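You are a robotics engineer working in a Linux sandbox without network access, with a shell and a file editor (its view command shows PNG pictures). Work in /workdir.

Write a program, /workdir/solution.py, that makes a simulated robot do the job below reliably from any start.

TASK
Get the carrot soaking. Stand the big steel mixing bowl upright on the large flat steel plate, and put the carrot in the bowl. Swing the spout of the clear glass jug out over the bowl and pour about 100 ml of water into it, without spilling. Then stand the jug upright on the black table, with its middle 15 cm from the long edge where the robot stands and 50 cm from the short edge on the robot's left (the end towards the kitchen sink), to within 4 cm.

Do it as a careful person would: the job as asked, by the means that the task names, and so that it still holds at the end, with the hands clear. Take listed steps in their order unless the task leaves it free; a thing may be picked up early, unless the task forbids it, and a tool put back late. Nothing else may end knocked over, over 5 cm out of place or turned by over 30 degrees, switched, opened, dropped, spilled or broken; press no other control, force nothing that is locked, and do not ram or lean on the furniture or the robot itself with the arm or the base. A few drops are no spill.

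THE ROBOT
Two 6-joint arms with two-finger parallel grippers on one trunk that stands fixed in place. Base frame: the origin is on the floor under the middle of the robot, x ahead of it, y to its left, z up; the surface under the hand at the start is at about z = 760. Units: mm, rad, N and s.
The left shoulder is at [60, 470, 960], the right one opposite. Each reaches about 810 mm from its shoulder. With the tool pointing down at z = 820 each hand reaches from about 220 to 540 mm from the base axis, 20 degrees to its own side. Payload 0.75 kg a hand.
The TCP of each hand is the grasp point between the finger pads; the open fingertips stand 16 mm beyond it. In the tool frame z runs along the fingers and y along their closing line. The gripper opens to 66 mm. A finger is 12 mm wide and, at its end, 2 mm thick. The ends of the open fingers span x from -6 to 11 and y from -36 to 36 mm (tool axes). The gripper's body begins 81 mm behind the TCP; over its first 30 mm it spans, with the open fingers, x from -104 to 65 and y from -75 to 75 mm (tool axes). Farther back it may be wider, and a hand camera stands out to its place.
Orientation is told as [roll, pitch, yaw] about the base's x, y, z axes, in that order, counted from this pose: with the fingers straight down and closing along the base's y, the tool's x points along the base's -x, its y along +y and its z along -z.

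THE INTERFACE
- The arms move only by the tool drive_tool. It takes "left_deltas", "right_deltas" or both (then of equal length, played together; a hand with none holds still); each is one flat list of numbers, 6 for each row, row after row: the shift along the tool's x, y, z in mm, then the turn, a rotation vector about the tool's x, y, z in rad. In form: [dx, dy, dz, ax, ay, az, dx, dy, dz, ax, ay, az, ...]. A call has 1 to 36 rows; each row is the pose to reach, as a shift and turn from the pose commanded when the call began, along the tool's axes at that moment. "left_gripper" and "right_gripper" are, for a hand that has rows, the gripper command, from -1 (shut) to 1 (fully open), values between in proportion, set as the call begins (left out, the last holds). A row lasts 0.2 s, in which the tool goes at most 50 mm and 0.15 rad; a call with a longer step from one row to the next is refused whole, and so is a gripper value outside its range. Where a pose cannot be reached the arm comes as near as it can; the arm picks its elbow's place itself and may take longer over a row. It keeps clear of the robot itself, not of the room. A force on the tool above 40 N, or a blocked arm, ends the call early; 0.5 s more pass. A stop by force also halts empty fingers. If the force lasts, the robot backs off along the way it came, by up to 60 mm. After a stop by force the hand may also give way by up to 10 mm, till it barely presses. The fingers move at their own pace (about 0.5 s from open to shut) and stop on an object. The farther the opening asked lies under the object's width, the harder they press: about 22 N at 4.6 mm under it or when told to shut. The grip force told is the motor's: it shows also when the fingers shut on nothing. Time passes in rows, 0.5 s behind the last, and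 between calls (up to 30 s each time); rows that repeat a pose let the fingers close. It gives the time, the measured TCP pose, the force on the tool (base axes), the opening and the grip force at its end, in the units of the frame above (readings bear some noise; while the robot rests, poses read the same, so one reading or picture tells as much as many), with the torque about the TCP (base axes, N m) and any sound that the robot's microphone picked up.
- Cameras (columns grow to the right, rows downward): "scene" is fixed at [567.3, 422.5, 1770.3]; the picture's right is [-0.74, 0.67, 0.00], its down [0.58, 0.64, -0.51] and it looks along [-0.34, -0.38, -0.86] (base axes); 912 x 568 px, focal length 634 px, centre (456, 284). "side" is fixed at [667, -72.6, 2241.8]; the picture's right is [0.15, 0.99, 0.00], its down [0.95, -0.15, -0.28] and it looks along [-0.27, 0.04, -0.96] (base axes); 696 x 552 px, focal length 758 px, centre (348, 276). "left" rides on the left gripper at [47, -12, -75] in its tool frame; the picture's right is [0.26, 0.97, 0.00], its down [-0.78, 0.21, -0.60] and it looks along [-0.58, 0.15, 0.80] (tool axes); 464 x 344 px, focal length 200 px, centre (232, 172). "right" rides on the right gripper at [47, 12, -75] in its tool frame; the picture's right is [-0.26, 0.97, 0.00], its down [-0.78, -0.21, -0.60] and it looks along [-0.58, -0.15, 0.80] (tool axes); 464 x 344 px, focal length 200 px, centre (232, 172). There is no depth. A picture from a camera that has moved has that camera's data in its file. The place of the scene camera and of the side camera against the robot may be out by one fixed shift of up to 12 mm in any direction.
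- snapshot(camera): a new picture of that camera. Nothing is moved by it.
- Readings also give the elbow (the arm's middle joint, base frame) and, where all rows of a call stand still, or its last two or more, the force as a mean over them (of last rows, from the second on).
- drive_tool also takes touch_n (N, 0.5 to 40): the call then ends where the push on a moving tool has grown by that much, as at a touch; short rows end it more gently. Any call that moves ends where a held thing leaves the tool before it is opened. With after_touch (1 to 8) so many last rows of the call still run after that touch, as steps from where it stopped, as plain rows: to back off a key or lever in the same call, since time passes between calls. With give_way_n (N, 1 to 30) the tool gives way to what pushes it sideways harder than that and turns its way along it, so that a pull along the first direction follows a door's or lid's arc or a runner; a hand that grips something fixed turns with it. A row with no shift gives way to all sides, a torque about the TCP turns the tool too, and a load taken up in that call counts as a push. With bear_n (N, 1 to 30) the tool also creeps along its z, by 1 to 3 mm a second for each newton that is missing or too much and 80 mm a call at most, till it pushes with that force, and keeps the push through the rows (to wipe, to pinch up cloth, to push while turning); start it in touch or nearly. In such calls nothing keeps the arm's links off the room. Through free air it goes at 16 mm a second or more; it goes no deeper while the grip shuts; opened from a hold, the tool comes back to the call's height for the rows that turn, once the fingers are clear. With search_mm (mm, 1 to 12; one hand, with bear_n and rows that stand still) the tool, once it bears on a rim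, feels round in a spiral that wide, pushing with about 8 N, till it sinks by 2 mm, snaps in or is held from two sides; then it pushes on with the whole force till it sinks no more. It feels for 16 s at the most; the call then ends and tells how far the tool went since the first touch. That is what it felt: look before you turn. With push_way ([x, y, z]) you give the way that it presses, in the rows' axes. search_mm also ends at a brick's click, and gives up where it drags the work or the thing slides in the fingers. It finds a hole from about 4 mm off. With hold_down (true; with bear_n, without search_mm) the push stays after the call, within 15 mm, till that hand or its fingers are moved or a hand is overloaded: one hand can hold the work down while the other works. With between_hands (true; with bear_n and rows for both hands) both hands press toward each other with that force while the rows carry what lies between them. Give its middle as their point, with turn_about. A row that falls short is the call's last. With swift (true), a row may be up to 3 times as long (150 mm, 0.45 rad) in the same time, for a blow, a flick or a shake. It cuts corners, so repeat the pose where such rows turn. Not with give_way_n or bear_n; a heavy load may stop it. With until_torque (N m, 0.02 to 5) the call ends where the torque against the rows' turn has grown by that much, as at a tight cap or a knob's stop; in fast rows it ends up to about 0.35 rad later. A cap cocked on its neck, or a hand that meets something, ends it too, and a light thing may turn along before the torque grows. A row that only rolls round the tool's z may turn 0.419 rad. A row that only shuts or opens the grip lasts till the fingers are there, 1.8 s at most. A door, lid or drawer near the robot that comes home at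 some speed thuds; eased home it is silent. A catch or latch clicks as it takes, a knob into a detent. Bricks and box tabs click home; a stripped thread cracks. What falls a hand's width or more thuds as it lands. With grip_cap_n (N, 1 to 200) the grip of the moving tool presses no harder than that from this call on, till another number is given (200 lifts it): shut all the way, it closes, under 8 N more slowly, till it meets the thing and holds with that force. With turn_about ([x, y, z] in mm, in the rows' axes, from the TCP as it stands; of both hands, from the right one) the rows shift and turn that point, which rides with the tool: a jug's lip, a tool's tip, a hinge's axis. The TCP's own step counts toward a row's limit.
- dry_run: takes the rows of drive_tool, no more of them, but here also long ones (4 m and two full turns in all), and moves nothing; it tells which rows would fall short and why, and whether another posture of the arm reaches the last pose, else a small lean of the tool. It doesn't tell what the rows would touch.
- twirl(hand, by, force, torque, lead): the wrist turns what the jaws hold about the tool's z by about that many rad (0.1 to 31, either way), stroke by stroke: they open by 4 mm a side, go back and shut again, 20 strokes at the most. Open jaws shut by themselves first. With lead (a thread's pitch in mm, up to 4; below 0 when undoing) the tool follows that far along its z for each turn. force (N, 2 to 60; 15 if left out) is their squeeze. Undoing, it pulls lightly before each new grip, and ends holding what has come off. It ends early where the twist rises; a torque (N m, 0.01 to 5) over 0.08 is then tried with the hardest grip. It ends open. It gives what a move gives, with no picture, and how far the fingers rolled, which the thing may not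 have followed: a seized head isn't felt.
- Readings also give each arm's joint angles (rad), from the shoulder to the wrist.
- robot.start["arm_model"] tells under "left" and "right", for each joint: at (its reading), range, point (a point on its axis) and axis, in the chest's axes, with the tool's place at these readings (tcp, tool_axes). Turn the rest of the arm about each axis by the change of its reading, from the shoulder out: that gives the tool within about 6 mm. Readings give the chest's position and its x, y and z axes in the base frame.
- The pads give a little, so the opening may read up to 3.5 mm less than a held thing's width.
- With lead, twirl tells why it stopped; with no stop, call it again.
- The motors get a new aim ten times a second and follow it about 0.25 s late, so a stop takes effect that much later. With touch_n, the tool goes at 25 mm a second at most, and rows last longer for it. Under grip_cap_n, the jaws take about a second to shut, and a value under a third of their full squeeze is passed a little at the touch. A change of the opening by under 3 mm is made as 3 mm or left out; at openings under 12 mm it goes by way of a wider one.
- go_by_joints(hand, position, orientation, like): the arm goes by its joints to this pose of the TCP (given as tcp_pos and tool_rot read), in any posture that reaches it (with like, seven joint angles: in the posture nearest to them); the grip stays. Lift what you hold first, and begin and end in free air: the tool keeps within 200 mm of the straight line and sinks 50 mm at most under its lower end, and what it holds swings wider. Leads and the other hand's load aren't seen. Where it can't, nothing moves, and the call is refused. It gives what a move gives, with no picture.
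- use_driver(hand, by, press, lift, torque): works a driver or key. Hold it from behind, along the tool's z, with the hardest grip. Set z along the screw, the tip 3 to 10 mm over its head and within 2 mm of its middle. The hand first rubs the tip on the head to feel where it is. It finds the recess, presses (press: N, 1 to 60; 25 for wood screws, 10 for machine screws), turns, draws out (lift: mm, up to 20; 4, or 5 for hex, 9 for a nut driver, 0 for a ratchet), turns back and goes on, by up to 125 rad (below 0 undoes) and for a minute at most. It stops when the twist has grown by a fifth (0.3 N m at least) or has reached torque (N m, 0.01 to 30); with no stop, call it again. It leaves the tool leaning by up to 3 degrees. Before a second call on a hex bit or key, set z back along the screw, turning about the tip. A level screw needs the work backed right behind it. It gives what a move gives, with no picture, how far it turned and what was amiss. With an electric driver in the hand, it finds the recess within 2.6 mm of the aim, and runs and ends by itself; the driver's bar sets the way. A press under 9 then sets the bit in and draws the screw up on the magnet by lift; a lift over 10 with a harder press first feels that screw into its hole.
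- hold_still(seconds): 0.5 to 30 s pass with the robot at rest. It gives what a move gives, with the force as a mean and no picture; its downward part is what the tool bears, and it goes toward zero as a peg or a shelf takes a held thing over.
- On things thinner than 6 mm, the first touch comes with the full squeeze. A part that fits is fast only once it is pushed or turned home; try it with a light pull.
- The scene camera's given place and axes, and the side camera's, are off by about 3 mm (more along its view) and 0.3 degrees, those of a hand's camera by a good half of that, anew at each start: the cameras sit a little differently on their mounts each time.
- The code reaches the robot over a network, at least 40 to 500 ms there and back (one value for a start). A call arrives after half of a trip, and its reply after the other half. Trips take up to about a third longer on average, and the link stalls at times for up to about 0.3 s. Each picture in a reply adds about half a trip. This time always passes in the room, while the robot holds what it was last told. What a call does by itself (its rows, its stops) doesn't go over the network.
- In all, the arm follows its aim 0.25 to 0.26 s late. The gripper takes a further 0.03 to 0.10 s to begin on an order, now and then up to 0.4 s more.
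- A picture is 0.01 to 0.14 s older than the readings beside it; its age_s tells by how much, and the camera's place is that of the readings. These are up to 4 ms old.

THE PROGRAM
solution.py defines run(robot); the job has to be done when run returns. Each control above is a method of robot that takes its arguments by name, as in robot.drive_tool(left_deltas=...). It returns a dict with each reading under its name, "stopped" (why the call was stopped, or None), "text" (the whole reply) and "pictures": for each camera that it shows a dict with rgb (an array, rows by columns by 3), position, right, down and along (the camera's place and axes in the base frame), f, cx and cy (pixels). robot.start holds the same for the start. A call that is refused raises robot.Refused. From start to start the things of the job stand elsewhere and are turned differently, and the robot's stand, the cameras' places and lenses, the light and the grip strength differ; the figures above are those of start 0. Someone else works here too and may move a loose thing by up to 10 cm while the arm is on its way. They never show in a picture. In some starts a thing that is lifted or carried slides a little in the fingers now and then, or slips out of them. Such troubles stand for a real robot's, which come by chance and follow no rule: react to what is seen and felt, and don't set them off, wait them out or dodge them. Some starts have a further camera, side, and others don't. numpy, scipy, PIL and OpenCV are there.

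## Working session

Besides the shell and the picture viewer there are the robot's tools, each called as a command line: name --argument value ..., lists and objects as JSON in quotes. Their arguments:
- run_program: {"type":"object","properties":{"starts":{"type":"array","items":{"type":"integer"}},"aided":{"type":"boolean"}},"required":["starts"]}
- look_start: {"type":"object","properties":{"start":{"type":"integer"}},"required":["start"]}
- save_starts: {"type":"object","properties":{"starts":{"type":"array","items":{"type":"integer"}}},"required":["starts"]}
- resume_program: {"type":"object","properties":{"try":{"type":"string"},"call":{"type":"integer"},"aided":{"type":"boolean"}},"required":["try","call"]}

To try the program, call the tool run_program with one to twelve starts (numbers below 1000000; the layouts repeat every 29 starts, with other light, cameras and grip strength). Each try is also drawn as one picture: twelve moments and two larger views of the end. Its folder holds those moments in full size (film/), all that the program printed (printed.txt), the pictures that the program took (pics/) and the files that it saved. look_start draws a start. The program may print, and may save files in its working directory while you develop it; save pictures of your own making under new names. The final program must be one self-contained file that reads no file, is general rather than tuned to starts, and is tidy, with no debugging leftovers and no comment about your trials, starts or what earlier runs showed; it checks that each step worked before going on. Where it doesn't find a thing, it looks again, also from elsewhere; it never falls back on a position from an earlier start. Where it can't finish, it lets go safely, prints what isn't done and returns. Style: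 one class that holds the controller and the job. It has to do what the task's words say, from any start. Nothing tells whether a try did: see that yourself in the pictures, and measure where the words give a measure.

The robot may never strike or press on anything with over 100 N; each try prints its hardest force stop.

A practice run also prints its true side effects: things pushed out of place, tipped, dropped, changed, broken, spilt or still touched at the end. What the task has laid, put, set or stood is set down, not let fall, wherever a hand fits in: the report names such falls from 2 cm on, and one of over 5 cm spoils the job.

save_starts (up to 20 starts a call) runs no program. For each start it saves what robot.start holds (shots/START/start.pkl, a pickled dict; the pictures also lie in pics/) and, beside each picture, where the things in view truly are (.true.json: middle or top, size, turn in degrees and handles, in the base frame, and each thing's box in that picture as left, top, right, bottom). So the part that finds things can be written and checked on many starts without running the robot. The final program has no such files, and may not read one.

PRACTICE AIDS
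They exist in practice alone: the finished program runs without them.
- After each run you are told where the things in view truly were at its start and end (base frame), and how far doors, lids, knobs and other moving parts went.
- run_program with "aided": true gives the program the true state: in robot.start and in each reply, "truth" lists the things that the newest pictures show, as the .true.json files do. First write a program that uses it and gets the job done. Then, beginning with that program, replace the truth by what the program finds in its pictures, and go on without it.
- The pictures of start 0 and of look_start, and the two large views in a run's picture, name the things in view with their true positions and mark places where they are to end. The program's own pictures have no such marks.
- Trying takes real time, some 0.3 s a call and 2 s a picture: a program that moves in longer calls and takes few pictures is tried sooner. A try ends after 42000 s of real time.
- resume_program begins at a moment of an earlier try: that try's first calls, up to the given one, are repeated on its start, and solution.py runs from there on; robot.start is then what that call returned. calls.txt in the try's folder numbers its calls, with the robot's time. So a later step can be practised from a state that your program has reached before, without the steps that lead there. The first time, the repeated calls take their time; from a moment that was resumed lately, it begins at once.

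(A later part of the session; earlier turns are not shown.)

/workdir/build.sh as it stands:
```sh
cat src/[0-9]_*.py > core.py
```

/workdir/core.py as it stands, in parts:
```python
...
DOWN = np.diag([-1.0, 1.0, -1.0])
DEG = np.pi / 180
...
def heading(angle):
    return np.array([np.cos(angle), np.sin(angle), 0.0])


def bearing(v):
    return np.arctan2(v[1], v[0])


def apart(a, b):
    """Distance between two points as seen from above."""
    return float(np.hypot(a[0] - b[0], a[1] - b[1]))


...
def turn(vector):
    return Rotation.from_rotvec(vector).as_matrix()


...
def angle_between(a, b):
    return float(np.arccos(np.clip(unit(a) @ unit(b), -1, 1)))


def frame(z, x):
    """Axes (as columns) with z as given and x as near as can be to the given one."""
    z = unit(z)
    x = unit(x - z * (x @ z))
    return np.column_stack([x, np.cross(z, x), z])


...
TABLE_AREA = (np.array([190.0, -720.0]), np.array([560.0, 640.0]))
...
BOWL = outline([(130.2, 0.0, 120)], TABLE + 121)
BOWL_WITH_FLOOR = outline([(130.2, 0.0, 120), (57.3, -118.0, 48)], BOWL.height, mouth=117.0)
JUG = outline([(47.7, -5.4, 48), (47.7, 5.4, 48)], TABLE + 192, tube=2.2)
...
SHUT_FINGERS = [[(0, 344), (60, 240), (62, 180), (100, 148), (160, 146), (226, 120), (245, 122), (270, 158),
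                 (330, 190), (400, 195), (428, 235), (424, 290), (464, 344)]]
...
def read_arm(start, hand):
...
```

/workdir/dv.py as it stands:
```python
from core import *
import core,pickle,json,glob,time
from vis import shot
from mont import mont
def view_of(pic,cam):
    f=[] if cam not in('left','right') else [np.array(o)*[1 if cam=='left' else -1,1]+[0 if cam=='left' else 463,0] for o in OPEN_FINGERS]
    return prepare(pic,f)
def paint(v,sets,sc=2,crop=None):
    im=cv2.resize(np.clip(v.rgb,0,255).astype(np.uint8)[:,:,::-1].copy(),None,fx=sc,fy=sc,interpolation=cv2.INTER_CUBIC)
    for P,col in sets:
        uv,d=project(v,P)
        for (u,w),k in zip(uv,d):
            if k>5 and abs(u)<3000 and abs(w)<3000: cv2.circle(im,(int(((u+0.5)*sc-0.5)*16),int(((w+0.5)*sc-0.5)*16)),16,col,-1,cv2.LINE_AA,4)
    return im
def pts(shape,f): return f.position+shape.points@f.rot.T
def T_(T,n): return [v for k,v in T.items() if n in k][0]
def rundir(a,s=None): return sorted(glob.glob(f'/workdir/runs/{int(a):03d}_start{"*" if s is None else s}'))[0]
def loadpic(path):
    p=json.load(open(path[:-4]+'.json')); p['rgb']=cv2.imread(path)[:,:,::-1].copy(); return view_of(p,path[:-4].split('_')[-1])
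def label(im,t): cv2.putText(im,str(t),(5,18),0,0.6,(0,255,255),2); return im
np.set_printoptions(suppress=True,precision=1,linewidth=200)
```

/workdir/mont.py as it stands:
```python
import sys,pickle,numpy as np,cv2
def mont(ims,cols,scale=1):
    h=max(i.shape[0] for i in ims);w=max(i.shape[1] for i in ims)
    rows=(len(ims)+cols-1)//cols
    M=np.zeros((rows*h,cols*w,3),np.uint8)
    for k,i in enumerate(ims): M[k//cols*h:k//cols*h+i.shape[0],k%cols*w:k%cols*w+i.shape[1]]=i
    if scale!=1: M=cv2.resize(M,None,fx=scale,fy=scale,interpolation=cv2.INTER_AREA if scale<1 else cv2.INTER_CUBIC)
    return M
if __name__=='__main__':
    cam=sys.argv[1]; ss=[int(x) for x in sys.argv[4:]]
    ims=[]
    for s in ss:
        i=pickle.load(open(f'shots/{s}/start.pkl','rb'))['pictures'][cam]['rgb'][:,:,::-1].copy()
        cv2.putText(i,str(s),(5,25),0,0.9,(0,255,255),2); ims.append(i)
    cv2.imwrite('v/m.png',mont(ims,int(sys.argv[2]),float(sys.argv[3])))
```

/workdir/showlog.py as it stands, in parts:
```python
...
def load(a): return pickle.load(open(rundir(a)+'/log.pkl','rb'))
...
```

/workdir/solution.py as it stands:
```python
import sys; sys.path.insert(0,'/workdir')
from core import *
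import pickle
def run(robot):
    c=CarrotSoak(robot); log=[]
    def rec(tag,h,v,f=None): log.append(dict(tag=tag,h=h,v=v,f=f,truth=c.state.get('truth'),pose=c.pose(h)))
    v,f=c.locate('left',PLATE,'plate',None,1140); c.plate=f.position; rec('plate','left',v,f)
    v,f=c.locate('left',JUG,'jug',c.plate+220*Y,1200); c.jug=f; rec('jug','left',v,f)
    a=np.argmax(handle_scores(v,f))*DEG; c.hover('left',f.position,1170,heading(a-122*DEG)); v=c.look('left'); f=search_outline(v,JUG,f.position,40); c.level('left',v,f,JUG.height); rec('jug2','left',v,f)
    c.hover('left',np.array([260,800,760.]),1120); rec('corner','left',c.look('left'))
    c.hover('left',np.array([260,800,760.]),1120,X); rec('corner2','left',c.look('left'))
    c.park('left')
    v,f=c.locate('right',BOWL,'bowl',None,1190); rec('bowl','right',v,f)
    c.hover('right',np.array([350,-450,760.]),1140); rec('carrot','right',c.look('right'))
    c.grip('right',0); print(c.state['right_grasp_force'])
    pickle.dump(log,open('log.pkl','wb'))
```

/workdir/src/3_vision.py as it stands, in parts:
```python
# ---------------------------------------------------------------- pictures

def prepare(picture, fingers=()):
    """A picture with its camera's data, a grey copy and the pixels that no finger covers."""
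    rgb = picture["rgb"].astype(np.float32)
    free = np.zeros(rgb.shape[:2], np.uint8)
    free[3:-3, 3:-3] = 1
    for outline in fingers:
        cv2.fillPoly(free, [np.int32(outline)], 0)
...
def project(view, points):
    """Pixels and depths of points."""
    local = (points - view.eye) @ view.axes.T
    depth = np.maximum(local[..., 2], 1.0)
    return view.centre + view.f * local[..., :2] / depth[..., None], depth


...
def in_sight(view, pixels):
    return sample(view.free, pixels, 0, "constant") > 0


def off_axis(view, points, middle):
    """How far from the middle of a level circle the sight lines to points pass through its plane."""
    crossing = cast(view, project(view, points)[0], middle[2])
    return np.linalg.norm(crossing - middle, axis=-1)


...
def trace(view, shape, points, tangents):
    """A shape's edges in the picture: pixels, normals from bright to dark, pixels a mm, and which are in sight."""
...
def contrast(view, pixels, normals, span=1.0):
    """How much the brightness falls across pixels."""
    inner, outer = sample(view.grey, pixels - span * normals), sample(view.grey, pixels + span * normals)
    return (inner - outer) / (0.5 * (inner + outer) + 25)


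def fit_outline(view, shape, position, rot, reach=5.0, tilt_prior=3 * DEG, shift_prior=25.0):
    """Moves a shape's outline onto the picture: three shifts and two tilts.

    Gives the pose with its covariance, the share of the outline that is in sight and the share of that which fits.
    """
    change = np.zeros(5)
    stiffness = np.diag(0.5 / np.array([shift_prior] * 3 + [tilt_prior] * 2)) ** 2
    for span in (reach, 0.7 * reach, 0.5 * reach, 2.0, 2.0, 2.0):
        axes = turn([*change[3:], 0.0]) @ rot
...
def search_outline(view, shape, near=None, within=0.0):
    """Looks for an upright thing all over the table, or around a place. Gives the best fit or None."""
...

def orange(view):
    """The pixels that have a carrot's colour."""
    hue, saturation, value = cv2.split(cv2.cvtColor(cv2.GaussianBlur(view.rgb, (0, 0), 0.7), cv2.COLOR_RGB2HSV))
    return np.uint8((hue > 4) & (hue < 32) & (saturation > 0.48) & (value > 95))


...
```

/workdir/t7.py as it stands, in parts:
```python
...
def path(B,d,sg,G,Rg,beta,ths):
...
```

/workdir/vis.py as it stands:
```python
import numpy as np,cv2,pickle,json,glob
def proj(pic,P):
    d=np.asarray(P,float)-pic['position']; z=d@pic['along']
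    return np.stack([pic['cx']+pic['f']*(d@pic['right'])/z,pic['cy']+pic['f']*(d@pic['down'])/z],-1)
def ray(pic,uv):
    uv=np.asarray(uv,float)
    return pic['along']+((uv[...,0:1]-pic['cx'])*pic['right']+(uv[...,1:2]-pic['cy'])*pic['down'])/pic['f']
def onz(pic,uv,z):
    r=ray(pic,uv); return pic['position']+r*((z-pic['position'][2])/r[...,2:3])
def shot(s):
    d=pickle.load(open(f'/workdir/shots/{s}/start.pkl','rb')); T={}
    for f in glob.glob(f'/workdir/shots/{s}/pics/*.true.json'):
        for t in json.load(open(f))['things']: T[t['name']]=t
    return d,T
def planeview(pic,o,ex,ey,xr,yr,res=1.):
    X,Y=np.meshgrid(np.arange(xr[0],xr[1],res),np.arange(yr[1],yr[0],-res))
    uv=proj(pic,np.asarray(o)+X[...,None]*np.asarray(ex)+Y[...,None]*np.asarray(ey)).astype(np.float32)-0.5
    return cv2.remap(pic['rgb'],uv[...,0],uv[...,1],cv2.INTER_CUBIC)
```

View /workdir/v/a6.png

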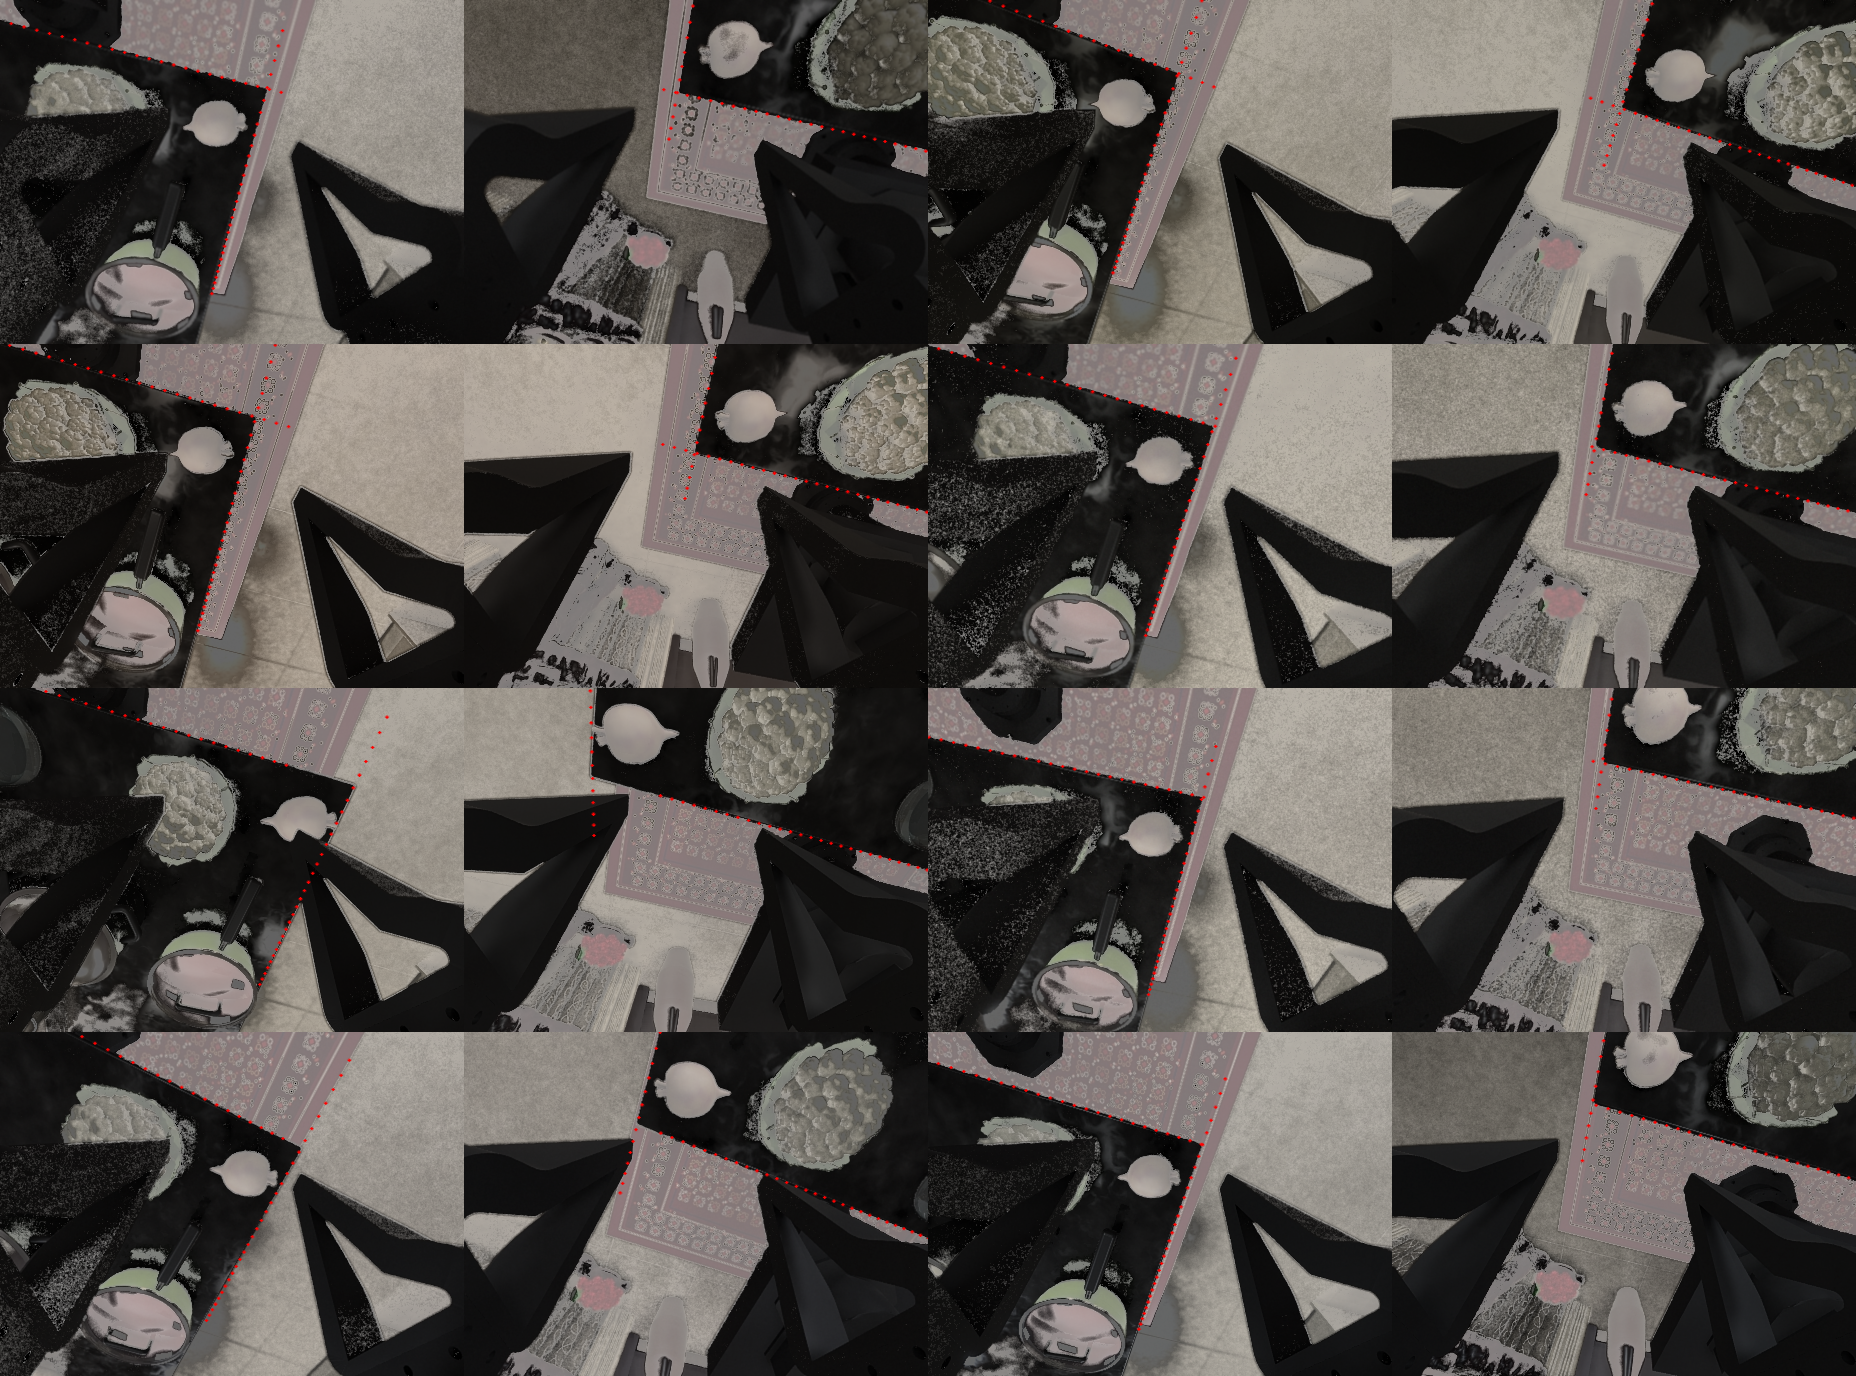

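```bash
cd /workdir && cat showlog.py; ls runs/012_start0 runs/012_start0/pics | head -80; grep -ril -E "\bml\b|water|fill" runs/012_start0 | head; cat runs/012_start0/printed.txt | tail -30
```

```text
import sys,pickle,cv2,glob,numpy as np
from mont import mont
def rundir(a):
    return glob.glob(f'/workdir/runs/{int(a):03d}_*')[0]
def load(a): return pickle.load(open(rundir(a)+'/log.pkl','rb'))
if __name__=='__main__':
    L=load(sys.argv[1]); cols=int(sys.argv[2]); sc=float(sys.argv[3])
    idx=[int(x) for x in sys.argv[4:]] or range(len(L))
    ims=[]
    for k in idx:
        i=L[k]['pic']['rgb'][:,:,::-1].copy(); i=cv2.resize(i,None,fx=sc,fy=sc,interpolation=cv2.INTER_CUBIC if sc>1 else cv2.INTER_AREA)
        cv2.putText(i,f"{k} {L[k]['tag']}",(5,18),0,0.6,(0,255,255),2); ims.append(i)
    cv2.imwrite('/workdir/v/m.png',mont(ims,cols))
runs/012_start0:
calls.txt
film
film.png
log.pkl
pics
printed.txt
solution.py

runs/012_start0/pics:
054_left.json
054_left.png
056_left.json
056_left.png
058_left.json
058_left.png
061_left.json
061_left.png
063_left.json
063_left.png
071_right.json
071_right.png
072_scene.json
072_scene.png
073_left.json
073_left.png
075_right.json
075_right.png
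078_right.json
078_right.png
080_right.json
080_right.png
083_right.json
083_right.png
084_scene.json
084_scene.png
085_left.json
085_left.png
087_right.json
087_right.png
089_right.json
089_right.png
092_right.json
092_right.png
094_right.json
094_right.png
095_scene.json
095_scene.png
096_left.json
096_left.png
098_right.json
098_right.png
100_right.json
100_right.png
103_right.json
103_right.png
105_right.json
105_right.png
106_scene.json
106_scene.png
107_left.json
107_left.png
109_right.json
109_right.png
111_right.json
111_right.png
113_right.json
113_right.png
116_right.json
116_right.png
117_scene.json
117_scene.png
118_left.json
118_left.png
120_right.json
120_right.png
122_right.json
122_right.png
124_right.json
124_right.png
runs/012_start0/film/06_138s.png
runs/012_start0/film/08_165s.png
runs/012_start0/film/02_100s.png
runs/012_start0/film/07_153s.png
runs/012_start0/film/09_177s.png
runs/012_start0/film/03_111s.png
runs/012_start0/film/05_130s.png
runs/012_start0/film/11_196s.png
runs/012_start0/film/10_189s.png
runs/012_start0/film/00_63s.png
70 [ 1. 27. 77.] tilt 69 w 3.7 []
70 [ 1. 26. 77.] tilt 69 w 3.7 []
72 [ 1. 25. 77.] tilt 72 w 3.7 []
72 [ 1. 26. 77.] tilt 72 w 3.7 []
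74 [ 1. 25. 78.] tilt 73 w 3.7 []
74 [ 1. 26. 77.] tilt 73 w 3.7 []
76 [ 1. 25. 77.] tilt 76 w 3.7 []
76 [ 1. 24. 78.] tilt 76 w 3.7 []
78 [ 1. 24. 77.] tilt 78 w 3.7 []
78 [ 0. 25. 77.] tilt 78 w 3.7 []
80 [ 1. 25. 78.] tilt 81 w 3.7 []
80 [ 0. 24. 77.] tilt 81 w 3.7 []
82 [ 0. 24. 77.] tilt 83 w 3.7 []
82 [ 0. 24. 77.] tilt 83 w 3.7 []
84 [ 1. 24. 77.] tilt 84 w 3.7 []
84 [ 0. 24. 77.] tilt 84 w 3.7 []
86 [ 0. 23. 78.] tilt 86 w 3.7 []
86 [ 0. 23. 77.] tilt 86 w 3.7 []
88 [ 0. 23. 77.] tilt 89 w 3.7 []
88 [ 0. 24. 77.] tilt 89 w 3.7 []
90 [-1. 23. 77.] tilt 90 w 3.7 []
90 [-0. 23. 77.] tilt 91 w 3.7 []
92 [-0. 23. 77.] tilt 92 w 3.7 []
92 [-0. 23. 77.] tilt 92 w 3.7 []
94 [-0. 23. 77.] tilt 95 w 3.7 []
94 [-0. 23. 77.] tilt 95 w 3.7 []
96 [-0. 23. 77.] tilt 97 w 3.7 []
96 [ 0. 23. 77.] tilt 97 w 3.7 []
98 [-1. 23. 77.] tilt 98 w 3.7 []
98 [-1. 22. 77.] tilt 99 w 3.7 []
```

```bash
cd /workdir && python - <<'E'
from dv import *
import showlog
L=showlog.load(12)
print([(k,e['tag'],e['pic']['rgb'].shape[1]) for k,e in enumerate(L)]); print(L[-1].keys())
R=[e for e in L if e['tag'].startswith('r') or 'right' in str(e.get('cam',''))]
E
tail -5 runs/012_start0/calls.txt | cut -c1-200; cat runs/012_start0/solution.py
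```

```text
[(0, 'look', 464), (1, 'pre', 464), (2, 'at', 464), (3, 'shut', 464), (4, 'up', 464), (5, '65', 464), (6, '65', 912), (7, '65', 464), (8, '70', 464), (9, '70b', 464), (10, '72', 464), (11, '72b', 464), (12, '72', 912), (13, '72', 464), (14, '74', 464), (15, '74b', 464), (16, '76', 464), (17, '76b', 464), (18, '76', 912), (19, '76', 464), (20, '78', 464), (21, '78b', 464), (22, '80', 464), (23, '80b', 464), (24, '80', 912), (25, '80', 464), (26, '82', 464), (27, '82b', 464), (28, '84', 464), (29, '84b', 464), (30, '84', 912), (31, '84', 464), (32, '86', 464), (33, '86b', 464), (34, '88', 464), (35, '88b', 464), (36, '88', 912), (37, '88', 464), (38, '90', 464), (39, '90b', 464), (40, '92', 464), (41, '92b', 464), (42, '92', 912), (43, '92', 464), (44, '94', 464), (45, '94b', 464), (46, '96', 464), (47, '96b', 464), (48, '96', 912), (49, '96', 464), (50, '98', 464), (51, '98b', 464)]
dict_keys(['tag', 'cam', 'pic', 'st', 'snap'])
127 189.8 s snapshot
128 191.3 s drive_tool
129 191.5 s snapshot
130 195.2 s hold_still
131 195.4 s snapshot
import sys,os; sys.path.insert(0,'/workdir')
from pour import *
def run(robot):
    c=C2(robot); h='left'; c.upd(robot.hold_still(seconds=0.5))
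    B=np.array(c.truth('mixing bowl')['centre']); B[2]=764
    G,Rg,Gw,R=jgrasp(c,gam=30); beta=np.radians(20); d=dirv(np.radians(90)); W0=np.array([350,B[1]+200,0.])
    Rg2=Rz(-beta)@Ry(np.radians(8))@Rz(beta)@Rg
    def rel(tag):
        p,Rr=c.pose(h); t=c.truth('jug'); print(tag,np.round(Rr.T@(t['centre']-p)),'tilt',t['tilt'],'w',c.st[h+'_gripper_width'],[l for l in c.st['text'].split('\n') if not l.startswith(('left','right','chest','time'))])
    def P(t):
        o,RJ=jugpose(B,d,np.radians(t),beta,G,Rg2,W0,clear=35); return o+RJ@G,RJ@Rg2
    rel('shut'); c.move(h,Gw+Z*160,R,step=10); rel('up'); c.snap(h,'up')
    c.via(h,[P(t) for t in range(0,31,5)],step=15,astep=0.06); rel(30)
    c.via(h,[P(t) for t in range(35,66,5)],step=15,astep=0.06); rel(65)
    u=dirv(np.radians(-160)); p,Rr=aim('right',B+u*175+Z*310,B,-u)
    c.move('right',p+[0,-200,80],Rr,grip=1); c.move('right',p,Rr); c.snap('right','65');c.snap('scene','65');c.snap('left','65')
    for t in range(70,100,2):
        c.via(h,[P(t)],astep=0.01); rel(t); c.snap('right',str(t)); c.upd(robot.hold_still(seconds=3)); rel(t); c.snap('right',str(t)+'b')
        if t%4==0: c.snap('scene',str(t));c.snap('left',str(t))
    c.save()
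```

```bash
cd /workdir && cat > a7.py <<'E'
from dv import *
import showlog
L=showlog.load(12)
R={e['tag']:view_of(e['pic'],'right') for e in L if e['cam']=='right'}
v0=R['70b']
f=search_outline(v0,BOWL); f=fit_outline(v0,BOWL_WITH_FLOOR,f.position,f.rot); print(f.position,f.fit,f.seen,angle_between(f.rot[:,2],Z)/DEG)
c=project(v0,f.position-118*f.rot[:,2])[0].astype(int); print(c)
ims=[]
for t in ('70b','84b','86b','88b','90b','92b','94b','98b'):
    v=R[t]; cut=lambda a:cv2.resize(a[max(c[1]-75,0):c[1]+75,c[0]-75:c[0]+75],None,fx=3,fy=3,interpolation=cv2.INTER_CUBIC)
    ims.append(label(cut(np.uint8(v.rgb[:,:,::-1])),t))
for t in ('78b','84b','86b','88b','90b','92b','94b','98b'):
    v=R[t]; ims.append(label(cut(np.uint8(np.clip(128+4*(v.rgb-v0.rgb),0,255))[:,:,::-1].copy()),t))
cv2.imwrite('v/a7.png',mont(ims,4))
E
python a7.py
```

```text
[363.9  88.8 891.6] 0.88 0.625 3.854388114887834
[186  42]
```

View /workdir/v/a7.png

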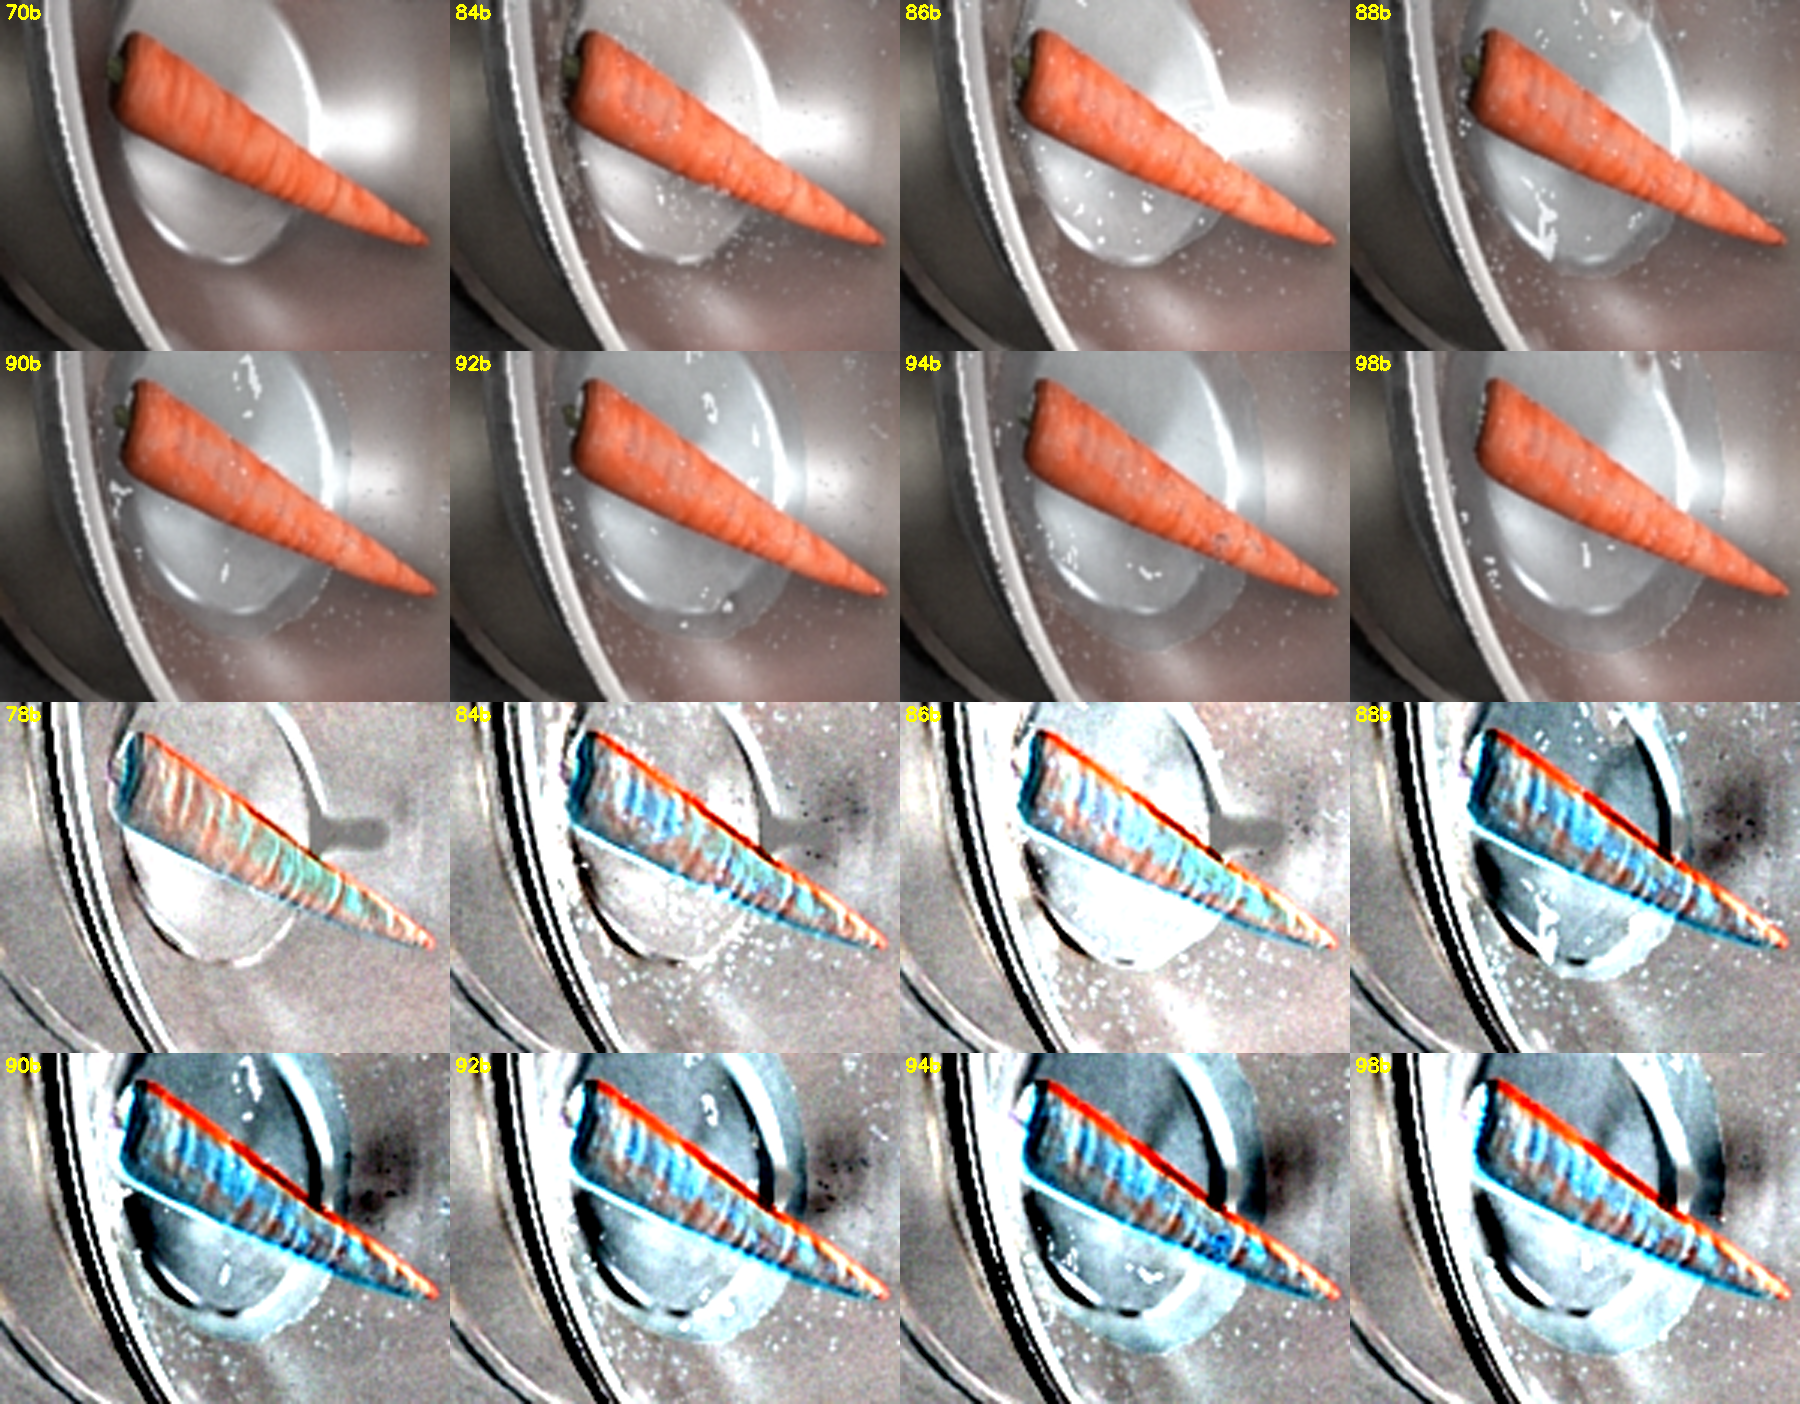

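```bash
cd /workdir && cat > a8.py <<'E'
from dv import *
d,T=shot(0); print(read_arm(d,'left').limits, read_arm(d,'right').axes)
rows=[]
for s in range(29):
    d,T=shot(s); P=np.array(T_(T,'large steel')['centre']); B=np.array(T_(T,'mixing')['centre']); j=T_(T,'glass jug'); c=T_(T,'carrot'); t=np.array(T_(T,'black glass')['top'])-[350,-100,760]
    sp=heading(j['yaw']*DEG); A=np.array(j['centre'])+26.4*sp; H=A-116*sp; C=np.array(c['centre'])
    rows.append((apart(P,[60,-470]),s,P[:2],t[:2],'jug-plate %.0f handle-plate %.0f'%(apart(A,P),apart(H,P)),'hb %.0f'%(bearing(-sp)/DEG),'A',A[:2].round(),'carrot',C[:2]-t[:2],c['yaw'],'bowl',B[:2]))
for r in sorted(rows,key=lambda r:r[0]): print('%.0f'%r[0],*r[1:])
E
python a8.py; python - <<'E'
import sys; sys.path.insert(0,'/workdir')
import os; os.chdir('/workdir')
import showlog,numpy as np
L=showlog.load(12)
for e in L[::4]:
    if e['cam']=='right': print(e['tag'],e['pic']['position'],e['pic']['along'],e['pic'].get('age_s'))
E
```

```text
[[-3.1  3.1]
 [-1.8  1.2]
 [ 0.   3.1]
 [-3.1  3.1]
 [-1.8  2.2]
 [-3.1  3.1]] [[ 0.   0.   1. ]
 [-0.8  0.7  0. ]
 [-0.8  0.7  0. ]
 [ 0.6  0.7  0.2]
 [-0.8  0.7  0. ]
 [-0.  -0.  -1. ]]
556 28 [355.   1.] [  0. -50.] jug-plate 300 handle-plate 412 hb 84 A [288. 294.] carrot [ 306. -489.] -1.0 bowl [ 346. -279.]
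580 2 [370.  20.] [  0. -50.] jug-plate 210 handle-plate 269 hb 177 A [316. 223.] carrot [ 378. -418.] 165.0 bowl [ 360. -250.]
586 19 [374.  25.] [  0. -50.] jug-plate 210 handle-plate 233 hb 0 A [360. 235.] carrot [ 366. -441.] 134.0 bowl [ 317. -272.]
596 18 [393.  24.] [  0. -50.] jug-plate 214 handle-plate 227 hb 0 A [360. 235.] carrot [ 304. -415.] 161.0 bowl [ 362. -259.]
608 24 [399.  35.] [  0. -50.] jug-plate 235 handle-plate 348 hb 94 A [319. 256.] carrot [ 341. -447.] -10.0 bowl [ 320. -269.]
610 1 [331.  76.] [0. 0.] jug-plate 242 handle-plate 239 hb -1 A [271. 310.] carrot [ 334. -441.] -91.0 bowl [ 360. -200.]
613 5 [337.  77.] [0. 0.] jug-plate 209 handle-plate 250 hb 0 A [360. 285.] carrot [ 263. -440.] 123.0 bowl [ 360. -200.]
620 11 [354.  76.] [0. 0.] jug-plate 209 handle-plate 242 hb 0 A [360. 285.] carrot [ 295. -403.] 17.0 bowl [ 360. -200.]
623 0 [370.  70.] [0. 0.] jug-plate 215 handle-plate 240 hb 0 A [360. 285.] carrot [ 352. -434.] 73.0 bowl [ 360. -200.]
623 8 [370.  70.] [0. 0.] jug-plate 215 handle-plate 240 hb 0 A [360. 285.] carrot [ 323. -427.] 83.0 bowl [ 360. -200.]
623 9 [370.  70.] [0. 0.] jug-plate 215 handle-plate 240 hb 0 A [360. 285.] carrot [ 332. -466.] -83.0 bowl [ 360. -200.]
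623 10 [370.  70.] [0. 0.] jug-plate 215 handle-plate 240 hb 0 A [360. 285.] carrot [ 365. -512.] -48.0 bowl [ 360. -200.]
623 12 [370.  70.] [0. 0.] jug-plate 215 handle-plate 240 hb 0 A [360. 285.] carrot [ 282. -433.] 50.0 bowl [ 357. -208.]
623 14 [370.  70.] [0. 0.] jug-plate 215 handle-plate 240 hb 0 A [360. 285.] carrot [ 311. -478.] 126.0 bowl [ 360. -233.]
623 15 [370.  70.] [0. 0.] jug-plate 215 handle-plate 240 hb 0 A [360. 285.] carrot [ 328. -442.] 45.0 bowl [ 360. -200.]
623 21 [370.  70.] [0. 0.] jug-plate 215 handle-plate 240 hb 0 A [360. 285.] carrot [ 379. -455.] 14.0 bowl [ 347. -229.]
623 22 [370.  70.] [0. 0.] jug-plate 215 handle-plate 240 hb 0 A [360. 285.] carrot [ 354. -472.] -138.0 bowl [ 360. -200.]
623 23 [370.  70.] [0. 0.] jug-plate 215 handle-plate 240 hb 0 A [360. 285.] carrot [ 294. -426.] 122.0 bowl [ 360. -200.]
641 4 [390.  79.] [0. 0.] jug-plate 247 handle-plate 363 hb 101 A [307. 312.] carrot [ 280. -470.] -1.0 bowl [ 360. -223.]
649 3 [420.  70.] [50.  0.] jug-plate 215 handle-plate 240 hb 0 A [410. 285.] carrot [ 391. -410.] 33.0 bowl [ 410. -200.]
649 27 [420.  70.] [50.  0.] jug-plate 299 handle-plate 184 hb -79 A [336. 357.] carrot [ 328. -489.] -113.0 bowl [ 410. -200.]
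657 20 [413.  84.] [0. 0.] jug-plate 208 handle-plate 211 hb 0 A [360. 285.] carrot [ 293. -449.] -41.0 bowl [ 348. -209.]
666 16 [370. 120.] [ 0. 50.] jug-plate 215 handle-plate 240 hb 0 A [360. 335.] carrot [ 352. -414.] 44.0 bowl [ 360. -150.]
666 17 [370. 120.] [ 0. 50.] jug-plate 212 handle-plate 328 hb 99 A [350. 331.] carrot [ 371. -458.] -77.0 bowl [ 360. -150.]
666 25 [370. 120.] [ 0. 50.] jug-plate 245 handle-plate 361 hb 97 A [310. 358.] carrot [ 390. -482.] 171.0 bowl [ 330. -173.]
666 26 [370. 120.] [ 0. 50.] jug-plate 232 handle-plate 274 hb -178 A [329. 349.] carrot [ 285. -387.] 176.0 bowl [ 339. -152.]
704 7 [331. 180.] [  0. 100.] jug-plate 207 handle-plate 251 hb 0 A [360. 385.] carrot [ 291. -493.] 108.0 bowl [ 358. -111.]
711 13 [370. 170.] [  0. 100.] jug-plate 215 handle-plate 240 hb 0 A [360. 385.] carrot [ 415. -481.] -84.0 bowl [ 352. -129.]
714 6 [363. 176.] [  0. 100.] jug-plate 230 handle-plate 265 hb -172 A [316. 402.] carrot [ 338. -475.] -158.0 bowl [ 323. -169.]
70 [ 170.7   62.7 1042.3] [ 0.6437 -0.4544 -0.6157] 0.051
76 [ 169.9   63.8 1041.6] [ 0.6427 -0.4558 -0.6158] 0.057
78 [ 169.7   64.1 1040.9] [ 0.6426 -0.4563 -0.6155] 0.03
84 [ 170.1   64.2 1039.7] [ 0.6419 -0.4582 -0.6149] 0.036
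86 [ 169.7   63.9 1039.3] [ 0.642  -0.4586 -0.6145] 0.044
92 [ 169.8   64.2 1038.5] [ 0.6417 -0.4597 -0.614 ] 0.051
94 [ 169.8   64.2 1038.3] [ 0.6416 -0.4599 -0.6138] 0.05
```

```bash
cd /workdir && cat > a9.py <<'E'
from dv import *
import showlog
L=showlog.load(12); ims=[]
def tool(st,h='left'): return np.array(st[h+'_tcp_pos']),Rotation.from_euler('xyz',st[h+'_tool_rot']).as_matrix()@DOWN
for e in [e for e in L if e['cam']=='left'][2:10]:
    v=prepare(e['pic'],SHUT_FINGERS); p,R=tool(e['st'])
    # nominal in-hand pose
    l=5*DEG; up=np.array([0,0,-1.]); 
    best=None
    for sgn in (1,):
        c=np.array([0,-44.5,-10.]); rot=R@frame(-Z,X)
        for c in (np.array([0,-44.5,-10.]),np.array([0,44.5,-10.])):
            f=fit_outline(v,JUG,p+R@c,rot,reach=10,tilt_prior=8*DEG,shift_prior=10)
            if best is None or f.fit*f.seen>best.fit*best.seen: best=f
    f=best; print(e['tag'],R.T@(f.position-p),np.round(R.T@f.rot[:,2]/DEG,1),'%.2f %.2f'%(f.fit,f.seen),np.sqrt(np.diag(f.spread))[3:]/DEG)
    im=paint(v,[(pts(JUG,f),(0,0,255))],1)
    cv2.polylines(im,[np.int32(o) for o in SHUT_FINGERS],True,(0,255,0)); ims.append(label(im,e['tag']))
cv2.imwrite('v/a9.png',mont(ims,4))
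E
python a9.py
```

```text
at [-2.9 44.8 -8.7] [  0.5   7.4 -56.8] 0.95 0.41 [0.3 0.4]
shut [ 0.7 45.6 -9.8] [  0.6   5.2 -57.1] 0.88 0.41 [0.3 0.4]
up [  1.1  45.  -10.5] [  0.1   5.3 -57.1] 0.93 0.39 [0.3 0.4]
65 [  1.3  41.7 -15.3] [  0.3  -0.9 -57.3] 0.89 0.34 [0.4 1. ]
72 [  3.1  41.5 -11.7] [ -5.3  -2.  -57. ] 0.88 0.33 [0.5 1.3]
76 [ 3.3 41.  -8.7] [ -1.2   6.8 -56.9] 0.55 0.41 [0.5 4.8]
80 [  3.4  41.2 -13.9] [ -1.3   0.9 -57.3] 0.58 0.35 [0.5 4.7]
84 [  3.4  41.6 -11.5] [  1.6   7.7 -56.7] 0.54 0.41 [0.5 3.8]
```

View /workdir/v/a9.png

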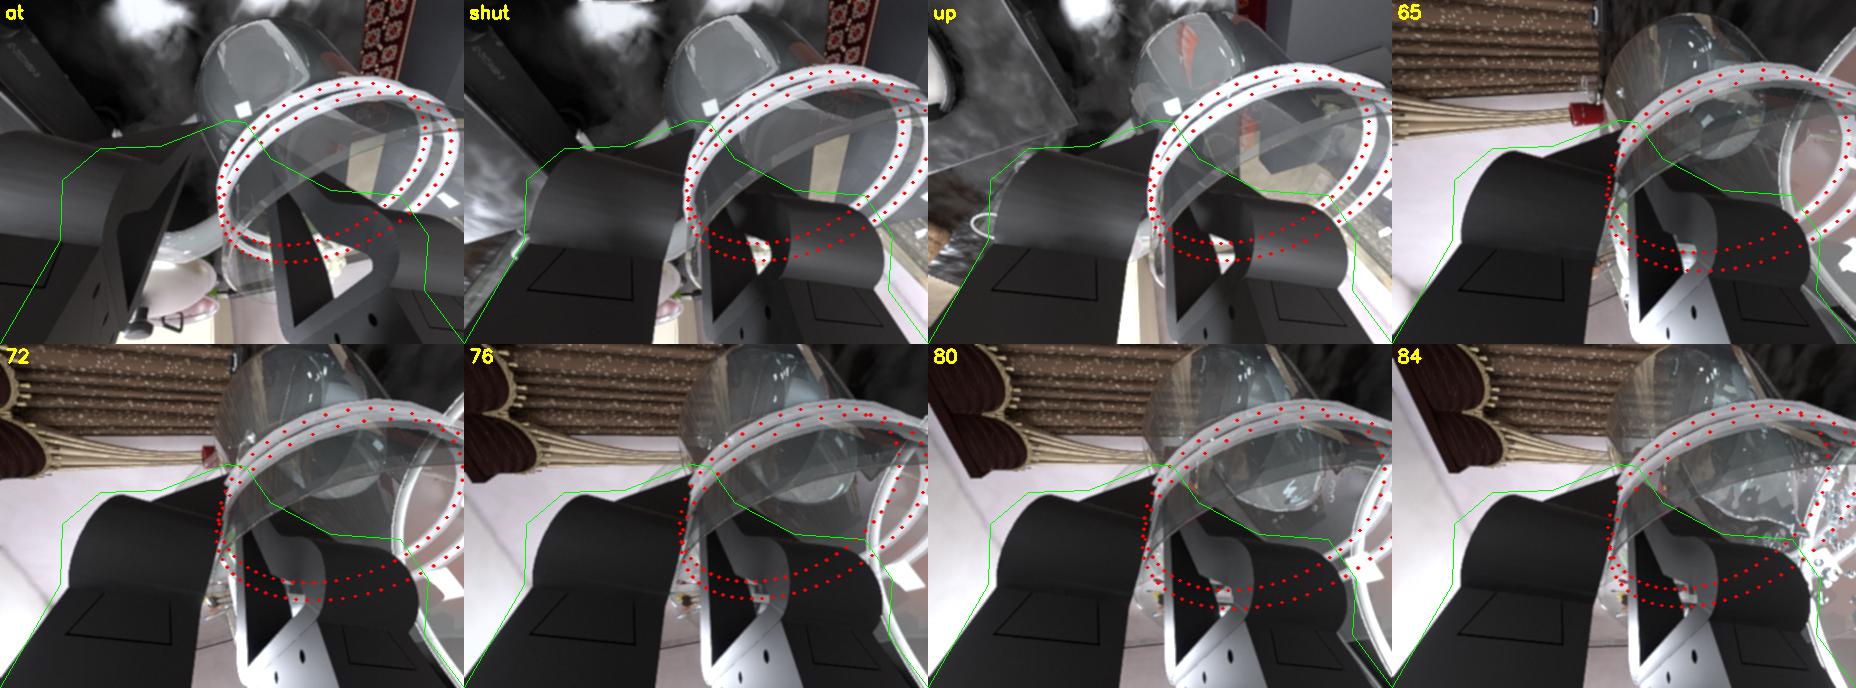

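```bash
cd /workdir && cp -r src src_bak1 && python - <<'E'
p='src/3_vision.py'; s=open(p).read()
a=s.index('def fit_outline('); b=s.index('def orange(')
s=s[:a]+'''def fit_outline(view, shape, position, rot, doubt=LOOSE, pivot=None):
    """Moves a shape's outline onto the picture by three shifts and two tilts, each held back by its doubt.

    Gives the pose with its covariance, the share of the outline that is in sight and the share of that which fits.
    """
    pivot = position if pivot is None else pivot
    change, stiffness = np.zeros(5), np.diag(0.5 / np.array(doubt)) ** 2
    for span in (5.0, 3.5, 2.5, 2.0, 2.0, 2.0):
        tilt = turn(rot[:, :2] @ change[3:])
        middle, axes = pivot + change[:3] + tilt @ (position - pivot), tilt @ rot
        points = middle + shape.points @ axes.T
        pixels, normals, scale, seen = trace(view, shape, points, shape.tangents @ axes.T)
        if shape.mouth:
            seen &= (shape.points[:, 2] == 0) | (off_axis(view, points, middle) < shape.mouth)
        offsets = np.linspace(-1, 1, 33) * span * np.maximum(scale, 1.0)[:, None]
        response = contrast(view, pixels[:, None] + normals[:, None] * offsets[..., None], normals[:, None])
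        best = np.argmax(response * (1 - 0.3 * np.linspace(-1, 1, 33) ** 2), axis=1)
        rows = np.arange(len(best))
        miss, strength = offsets[rows, best], np.clip(response[rows, best] / 0.25, 0, 1) * seen
        slope = (normals @ view.axes[:2] - np.outer((normals * (pixels - view.centre)).sum(1) / view.f, view.axes[2]))
        slope *= scale[:, None]
        jacobian = np.c_[slope, np.cross(points - pivot - change[:3], slope) @ rot[:, :2]]
        step, tolerance = np.zeros(5), np.maximum(0.6 * scale, 0.7)
        for softness in (8, 3, 1.5, 1):
            weight = 0.25 * strength / (1 + ((miss - jacobian @ step) / (softness * tolerance)) ** 2)
            normal = jacobian.T @ (weight[:, None] * jacobian) + stiffness
            step = np.linalg.solve(normal, jacobian.T @ (weight * miss) - stiffness @ change)
        change += step
    fits = (np.abs(miss - jacobian @ step) < 1.5 * tolerance) & (strength > 0.3)
    tilt = turn(rot[:, :2] @ change[3:])
    return Record(position=pivot + change[:3] + tilt @ (position - pivot), rot=tilt @ rot,
                  spread=0.25 * np.linalg.inv(normal), seen=in_sight(view, pixels).mean(),
                  fit=fits.sum() / max(seen.sum(), 1))


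def best_fit(fits):
    """The fit with the most to show for it, or None if that is too little."""
    fit = max(fits, key=lambda f: f.fit * f.seen / (f.seen + 0.3), default=None)
    return fit if fit and fit.fit > 0.7 and fit.seen > 0.15 else None


def search_outline(view, shape, near=None, within=0.0, doubt=LOOSE):
    """Looks for an upright thing all over the table, or around a place. Gives the best fit or None."""
    low, high = (TABLE_AREA if near is None else (near[:2] - within, near[:2] + within))
    height = shape.height if near is None else near[2]
    pitch = np.clip(2.2 * (view.eye[2] - height) / view.f, 2.5, 6.0)
    grid = np.stack(np.meshgrid(np.arange(low[0], high[0], pitch), np.arange(low[1], high[1], pitch),
                                height + doubt[2] * np.array([-0.5, 0.0, 0.5])), -1).reshape(-1, 3)
    if near is None:
        grid = grid[np.all(np.abs(project(view, grid)[0] - view.centre) < view.centre + 50, axis=1)]
    if not len(grid):
        return None
    points, tangents = shape.points[::3], shape.tangents[::3]
    scores = []
    for part in np.array_split(grid, 1 + len(grid) // 4000):
        pixels, normals, _, seen = trace(view, shape, part[:, None] + points, tangents)
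        response = np.tanh(contrast(view, pixels, normals, 1.8) / 0.3)
        scores.append((response * seen).sum(1) / (seen.sum(1) + 0.4 * len(points)))
    scores, fits = np.concatenate(scores), []
    for _ in range(4):
        place = grid[np.argmax(scores)]
        scores[np.linalg.norm(grid - place, axis=1) < 12] = -1
        fits.append(fit_outline(view, shape, place, np.eye(3), doubt))
    return best_fit([f for f in fits if abs(f.position[2] - height) < 32 and f.rot[2, 2] > np.cos(11 * DEG)])


def search_held(view, shape, position, rot, tcp):
    """Looks for a thing that may have swung about the fingertips. Gives the best fit or None."""
    swings = [turn(rot @ [a * DEG, b * DEG, 0.0]) for a in range(-18, 19, 6) for b in range(-18, 19, 6)]
    return best_fit([fit_outline(view, shape, tcp + s @ (position - tcp), s @ rot, HELD, tcp) for s in swings])


'''+s[b:]
s=s.replace('''# ---------------------------------------------------------------- pictures
''','''# ---------------------------------------------------------------- pictures

# How far a fit may shift and tilt: for a fresh camera, for a levelled one, and for a thing in the fingers.
LOOSE = (25.0, 25.0, 25.0, 3 * DEG, 3 * DEG)
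LEVELLED = (25.0, 25.0, 3.0, 0.7 * DEG, 0.7 * DEG)
HELD = (1.5, 0.5, 1.5, 5 * DEG, 5 * DEG)

''')
s=s.replace("HELD = (1.5, 0.5, 1.5,","HELD = (1.0, 1.0, 1.0,")
open(p,'w').write(s)
E
sh build.sh; cat > a9.py <<'E'
from dv import *
import showlog
L=showlog.load(12); ims=[]
def tool(st,h='left'): return np.array(st[h+'_tcp_pos']),Rotation.from_euler('xyz',st[h+'_tool_rot']).as_matrix()@DOWN
c=np.array([1,45,-10.]); r=frame(np.array([0,5.3,-57.1]),X)
for e in [e for e in L if e['cam']=='left'][3:]:
    v=prepare(e['pic'],SHUT_FINGERS); p,R=tool(e['st']); t=time.time()
    f=search_held(v,JUG,p+R@c,R@r,p)
    if f is None: print(e['tag'],None); continue
    print(e['tag'],R.T@(f.position-p),np.round(R.T@f.rot[:,2]/DEG,1),'%.2f %.2f'%(f.fit,f.seen),np.sqrt(np.diag(f.spread))[3:]/DEG,round(time.time()-t,2), 'bbox centre',R.T@(f.position-p-79*f.rot[:,2]))
E
python a9.py
```

```text
shut [  0.7  45.4 -10.1] [  0.6   5.3 -57. ] 0.92 0.41 [0.3 0.4] 0.26 bbox centre [-0.1 38.1 68.5]
up [  1.1  45.1 -10.4] [  0.1   5.2 -57.1] 0.93 0.39 [0.3 0.4] 0.25 bbox centre [ 1.  37.9 68.3]
65 [  1.1  41.9 -14.7] [  0.2  -1.6 -57.3] 0.93 0.34 [0.3 0.4] 0.25 bbox centre [ 0.8 44.1 64.3]
72 [  3.1  41.  -12.9] [ -4.3  -1.3 -57.1] 0.91 0.33 [0.3 0.4] 0.26 bbox centre [ 9.  42.9 65.8]
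76 [  3.4  41.3 -12.5] [ -4.2  -1.3 -57.1] 0.88 0.33 [0.3 0.4] 0.25 bbox centre [ 9.3 43.1 66.3]
80 [  3.6  41.8 -13.7] [ -0.4   0.5 -57.3] 0.76 0.34 [0.3 0.5] 0.25 bbox centre [ 4.1 41.1 65.3]
84 [  3.   41.4 -12.9] [ -4.   -1.4 -57.1] 0.74 0.33 [0.3 0.4] 0.25 bbox centre [ 8.5 43.4 65.9]
88 [  3.7  42.1 -13.3] [ -2.1  -0.4 -57.3] 0.79 0.33 [0.3 0.5] 0.25 bbox centre [ 6.6 42.7 65.6]
92 [  4.   41.3 -19.5] [ -0.4  -5.5 -57. ] 0.77 0.26 [0.4 0.6] 0.25 bbox centre [ 4.5 48.8 59.1]
96 None
```

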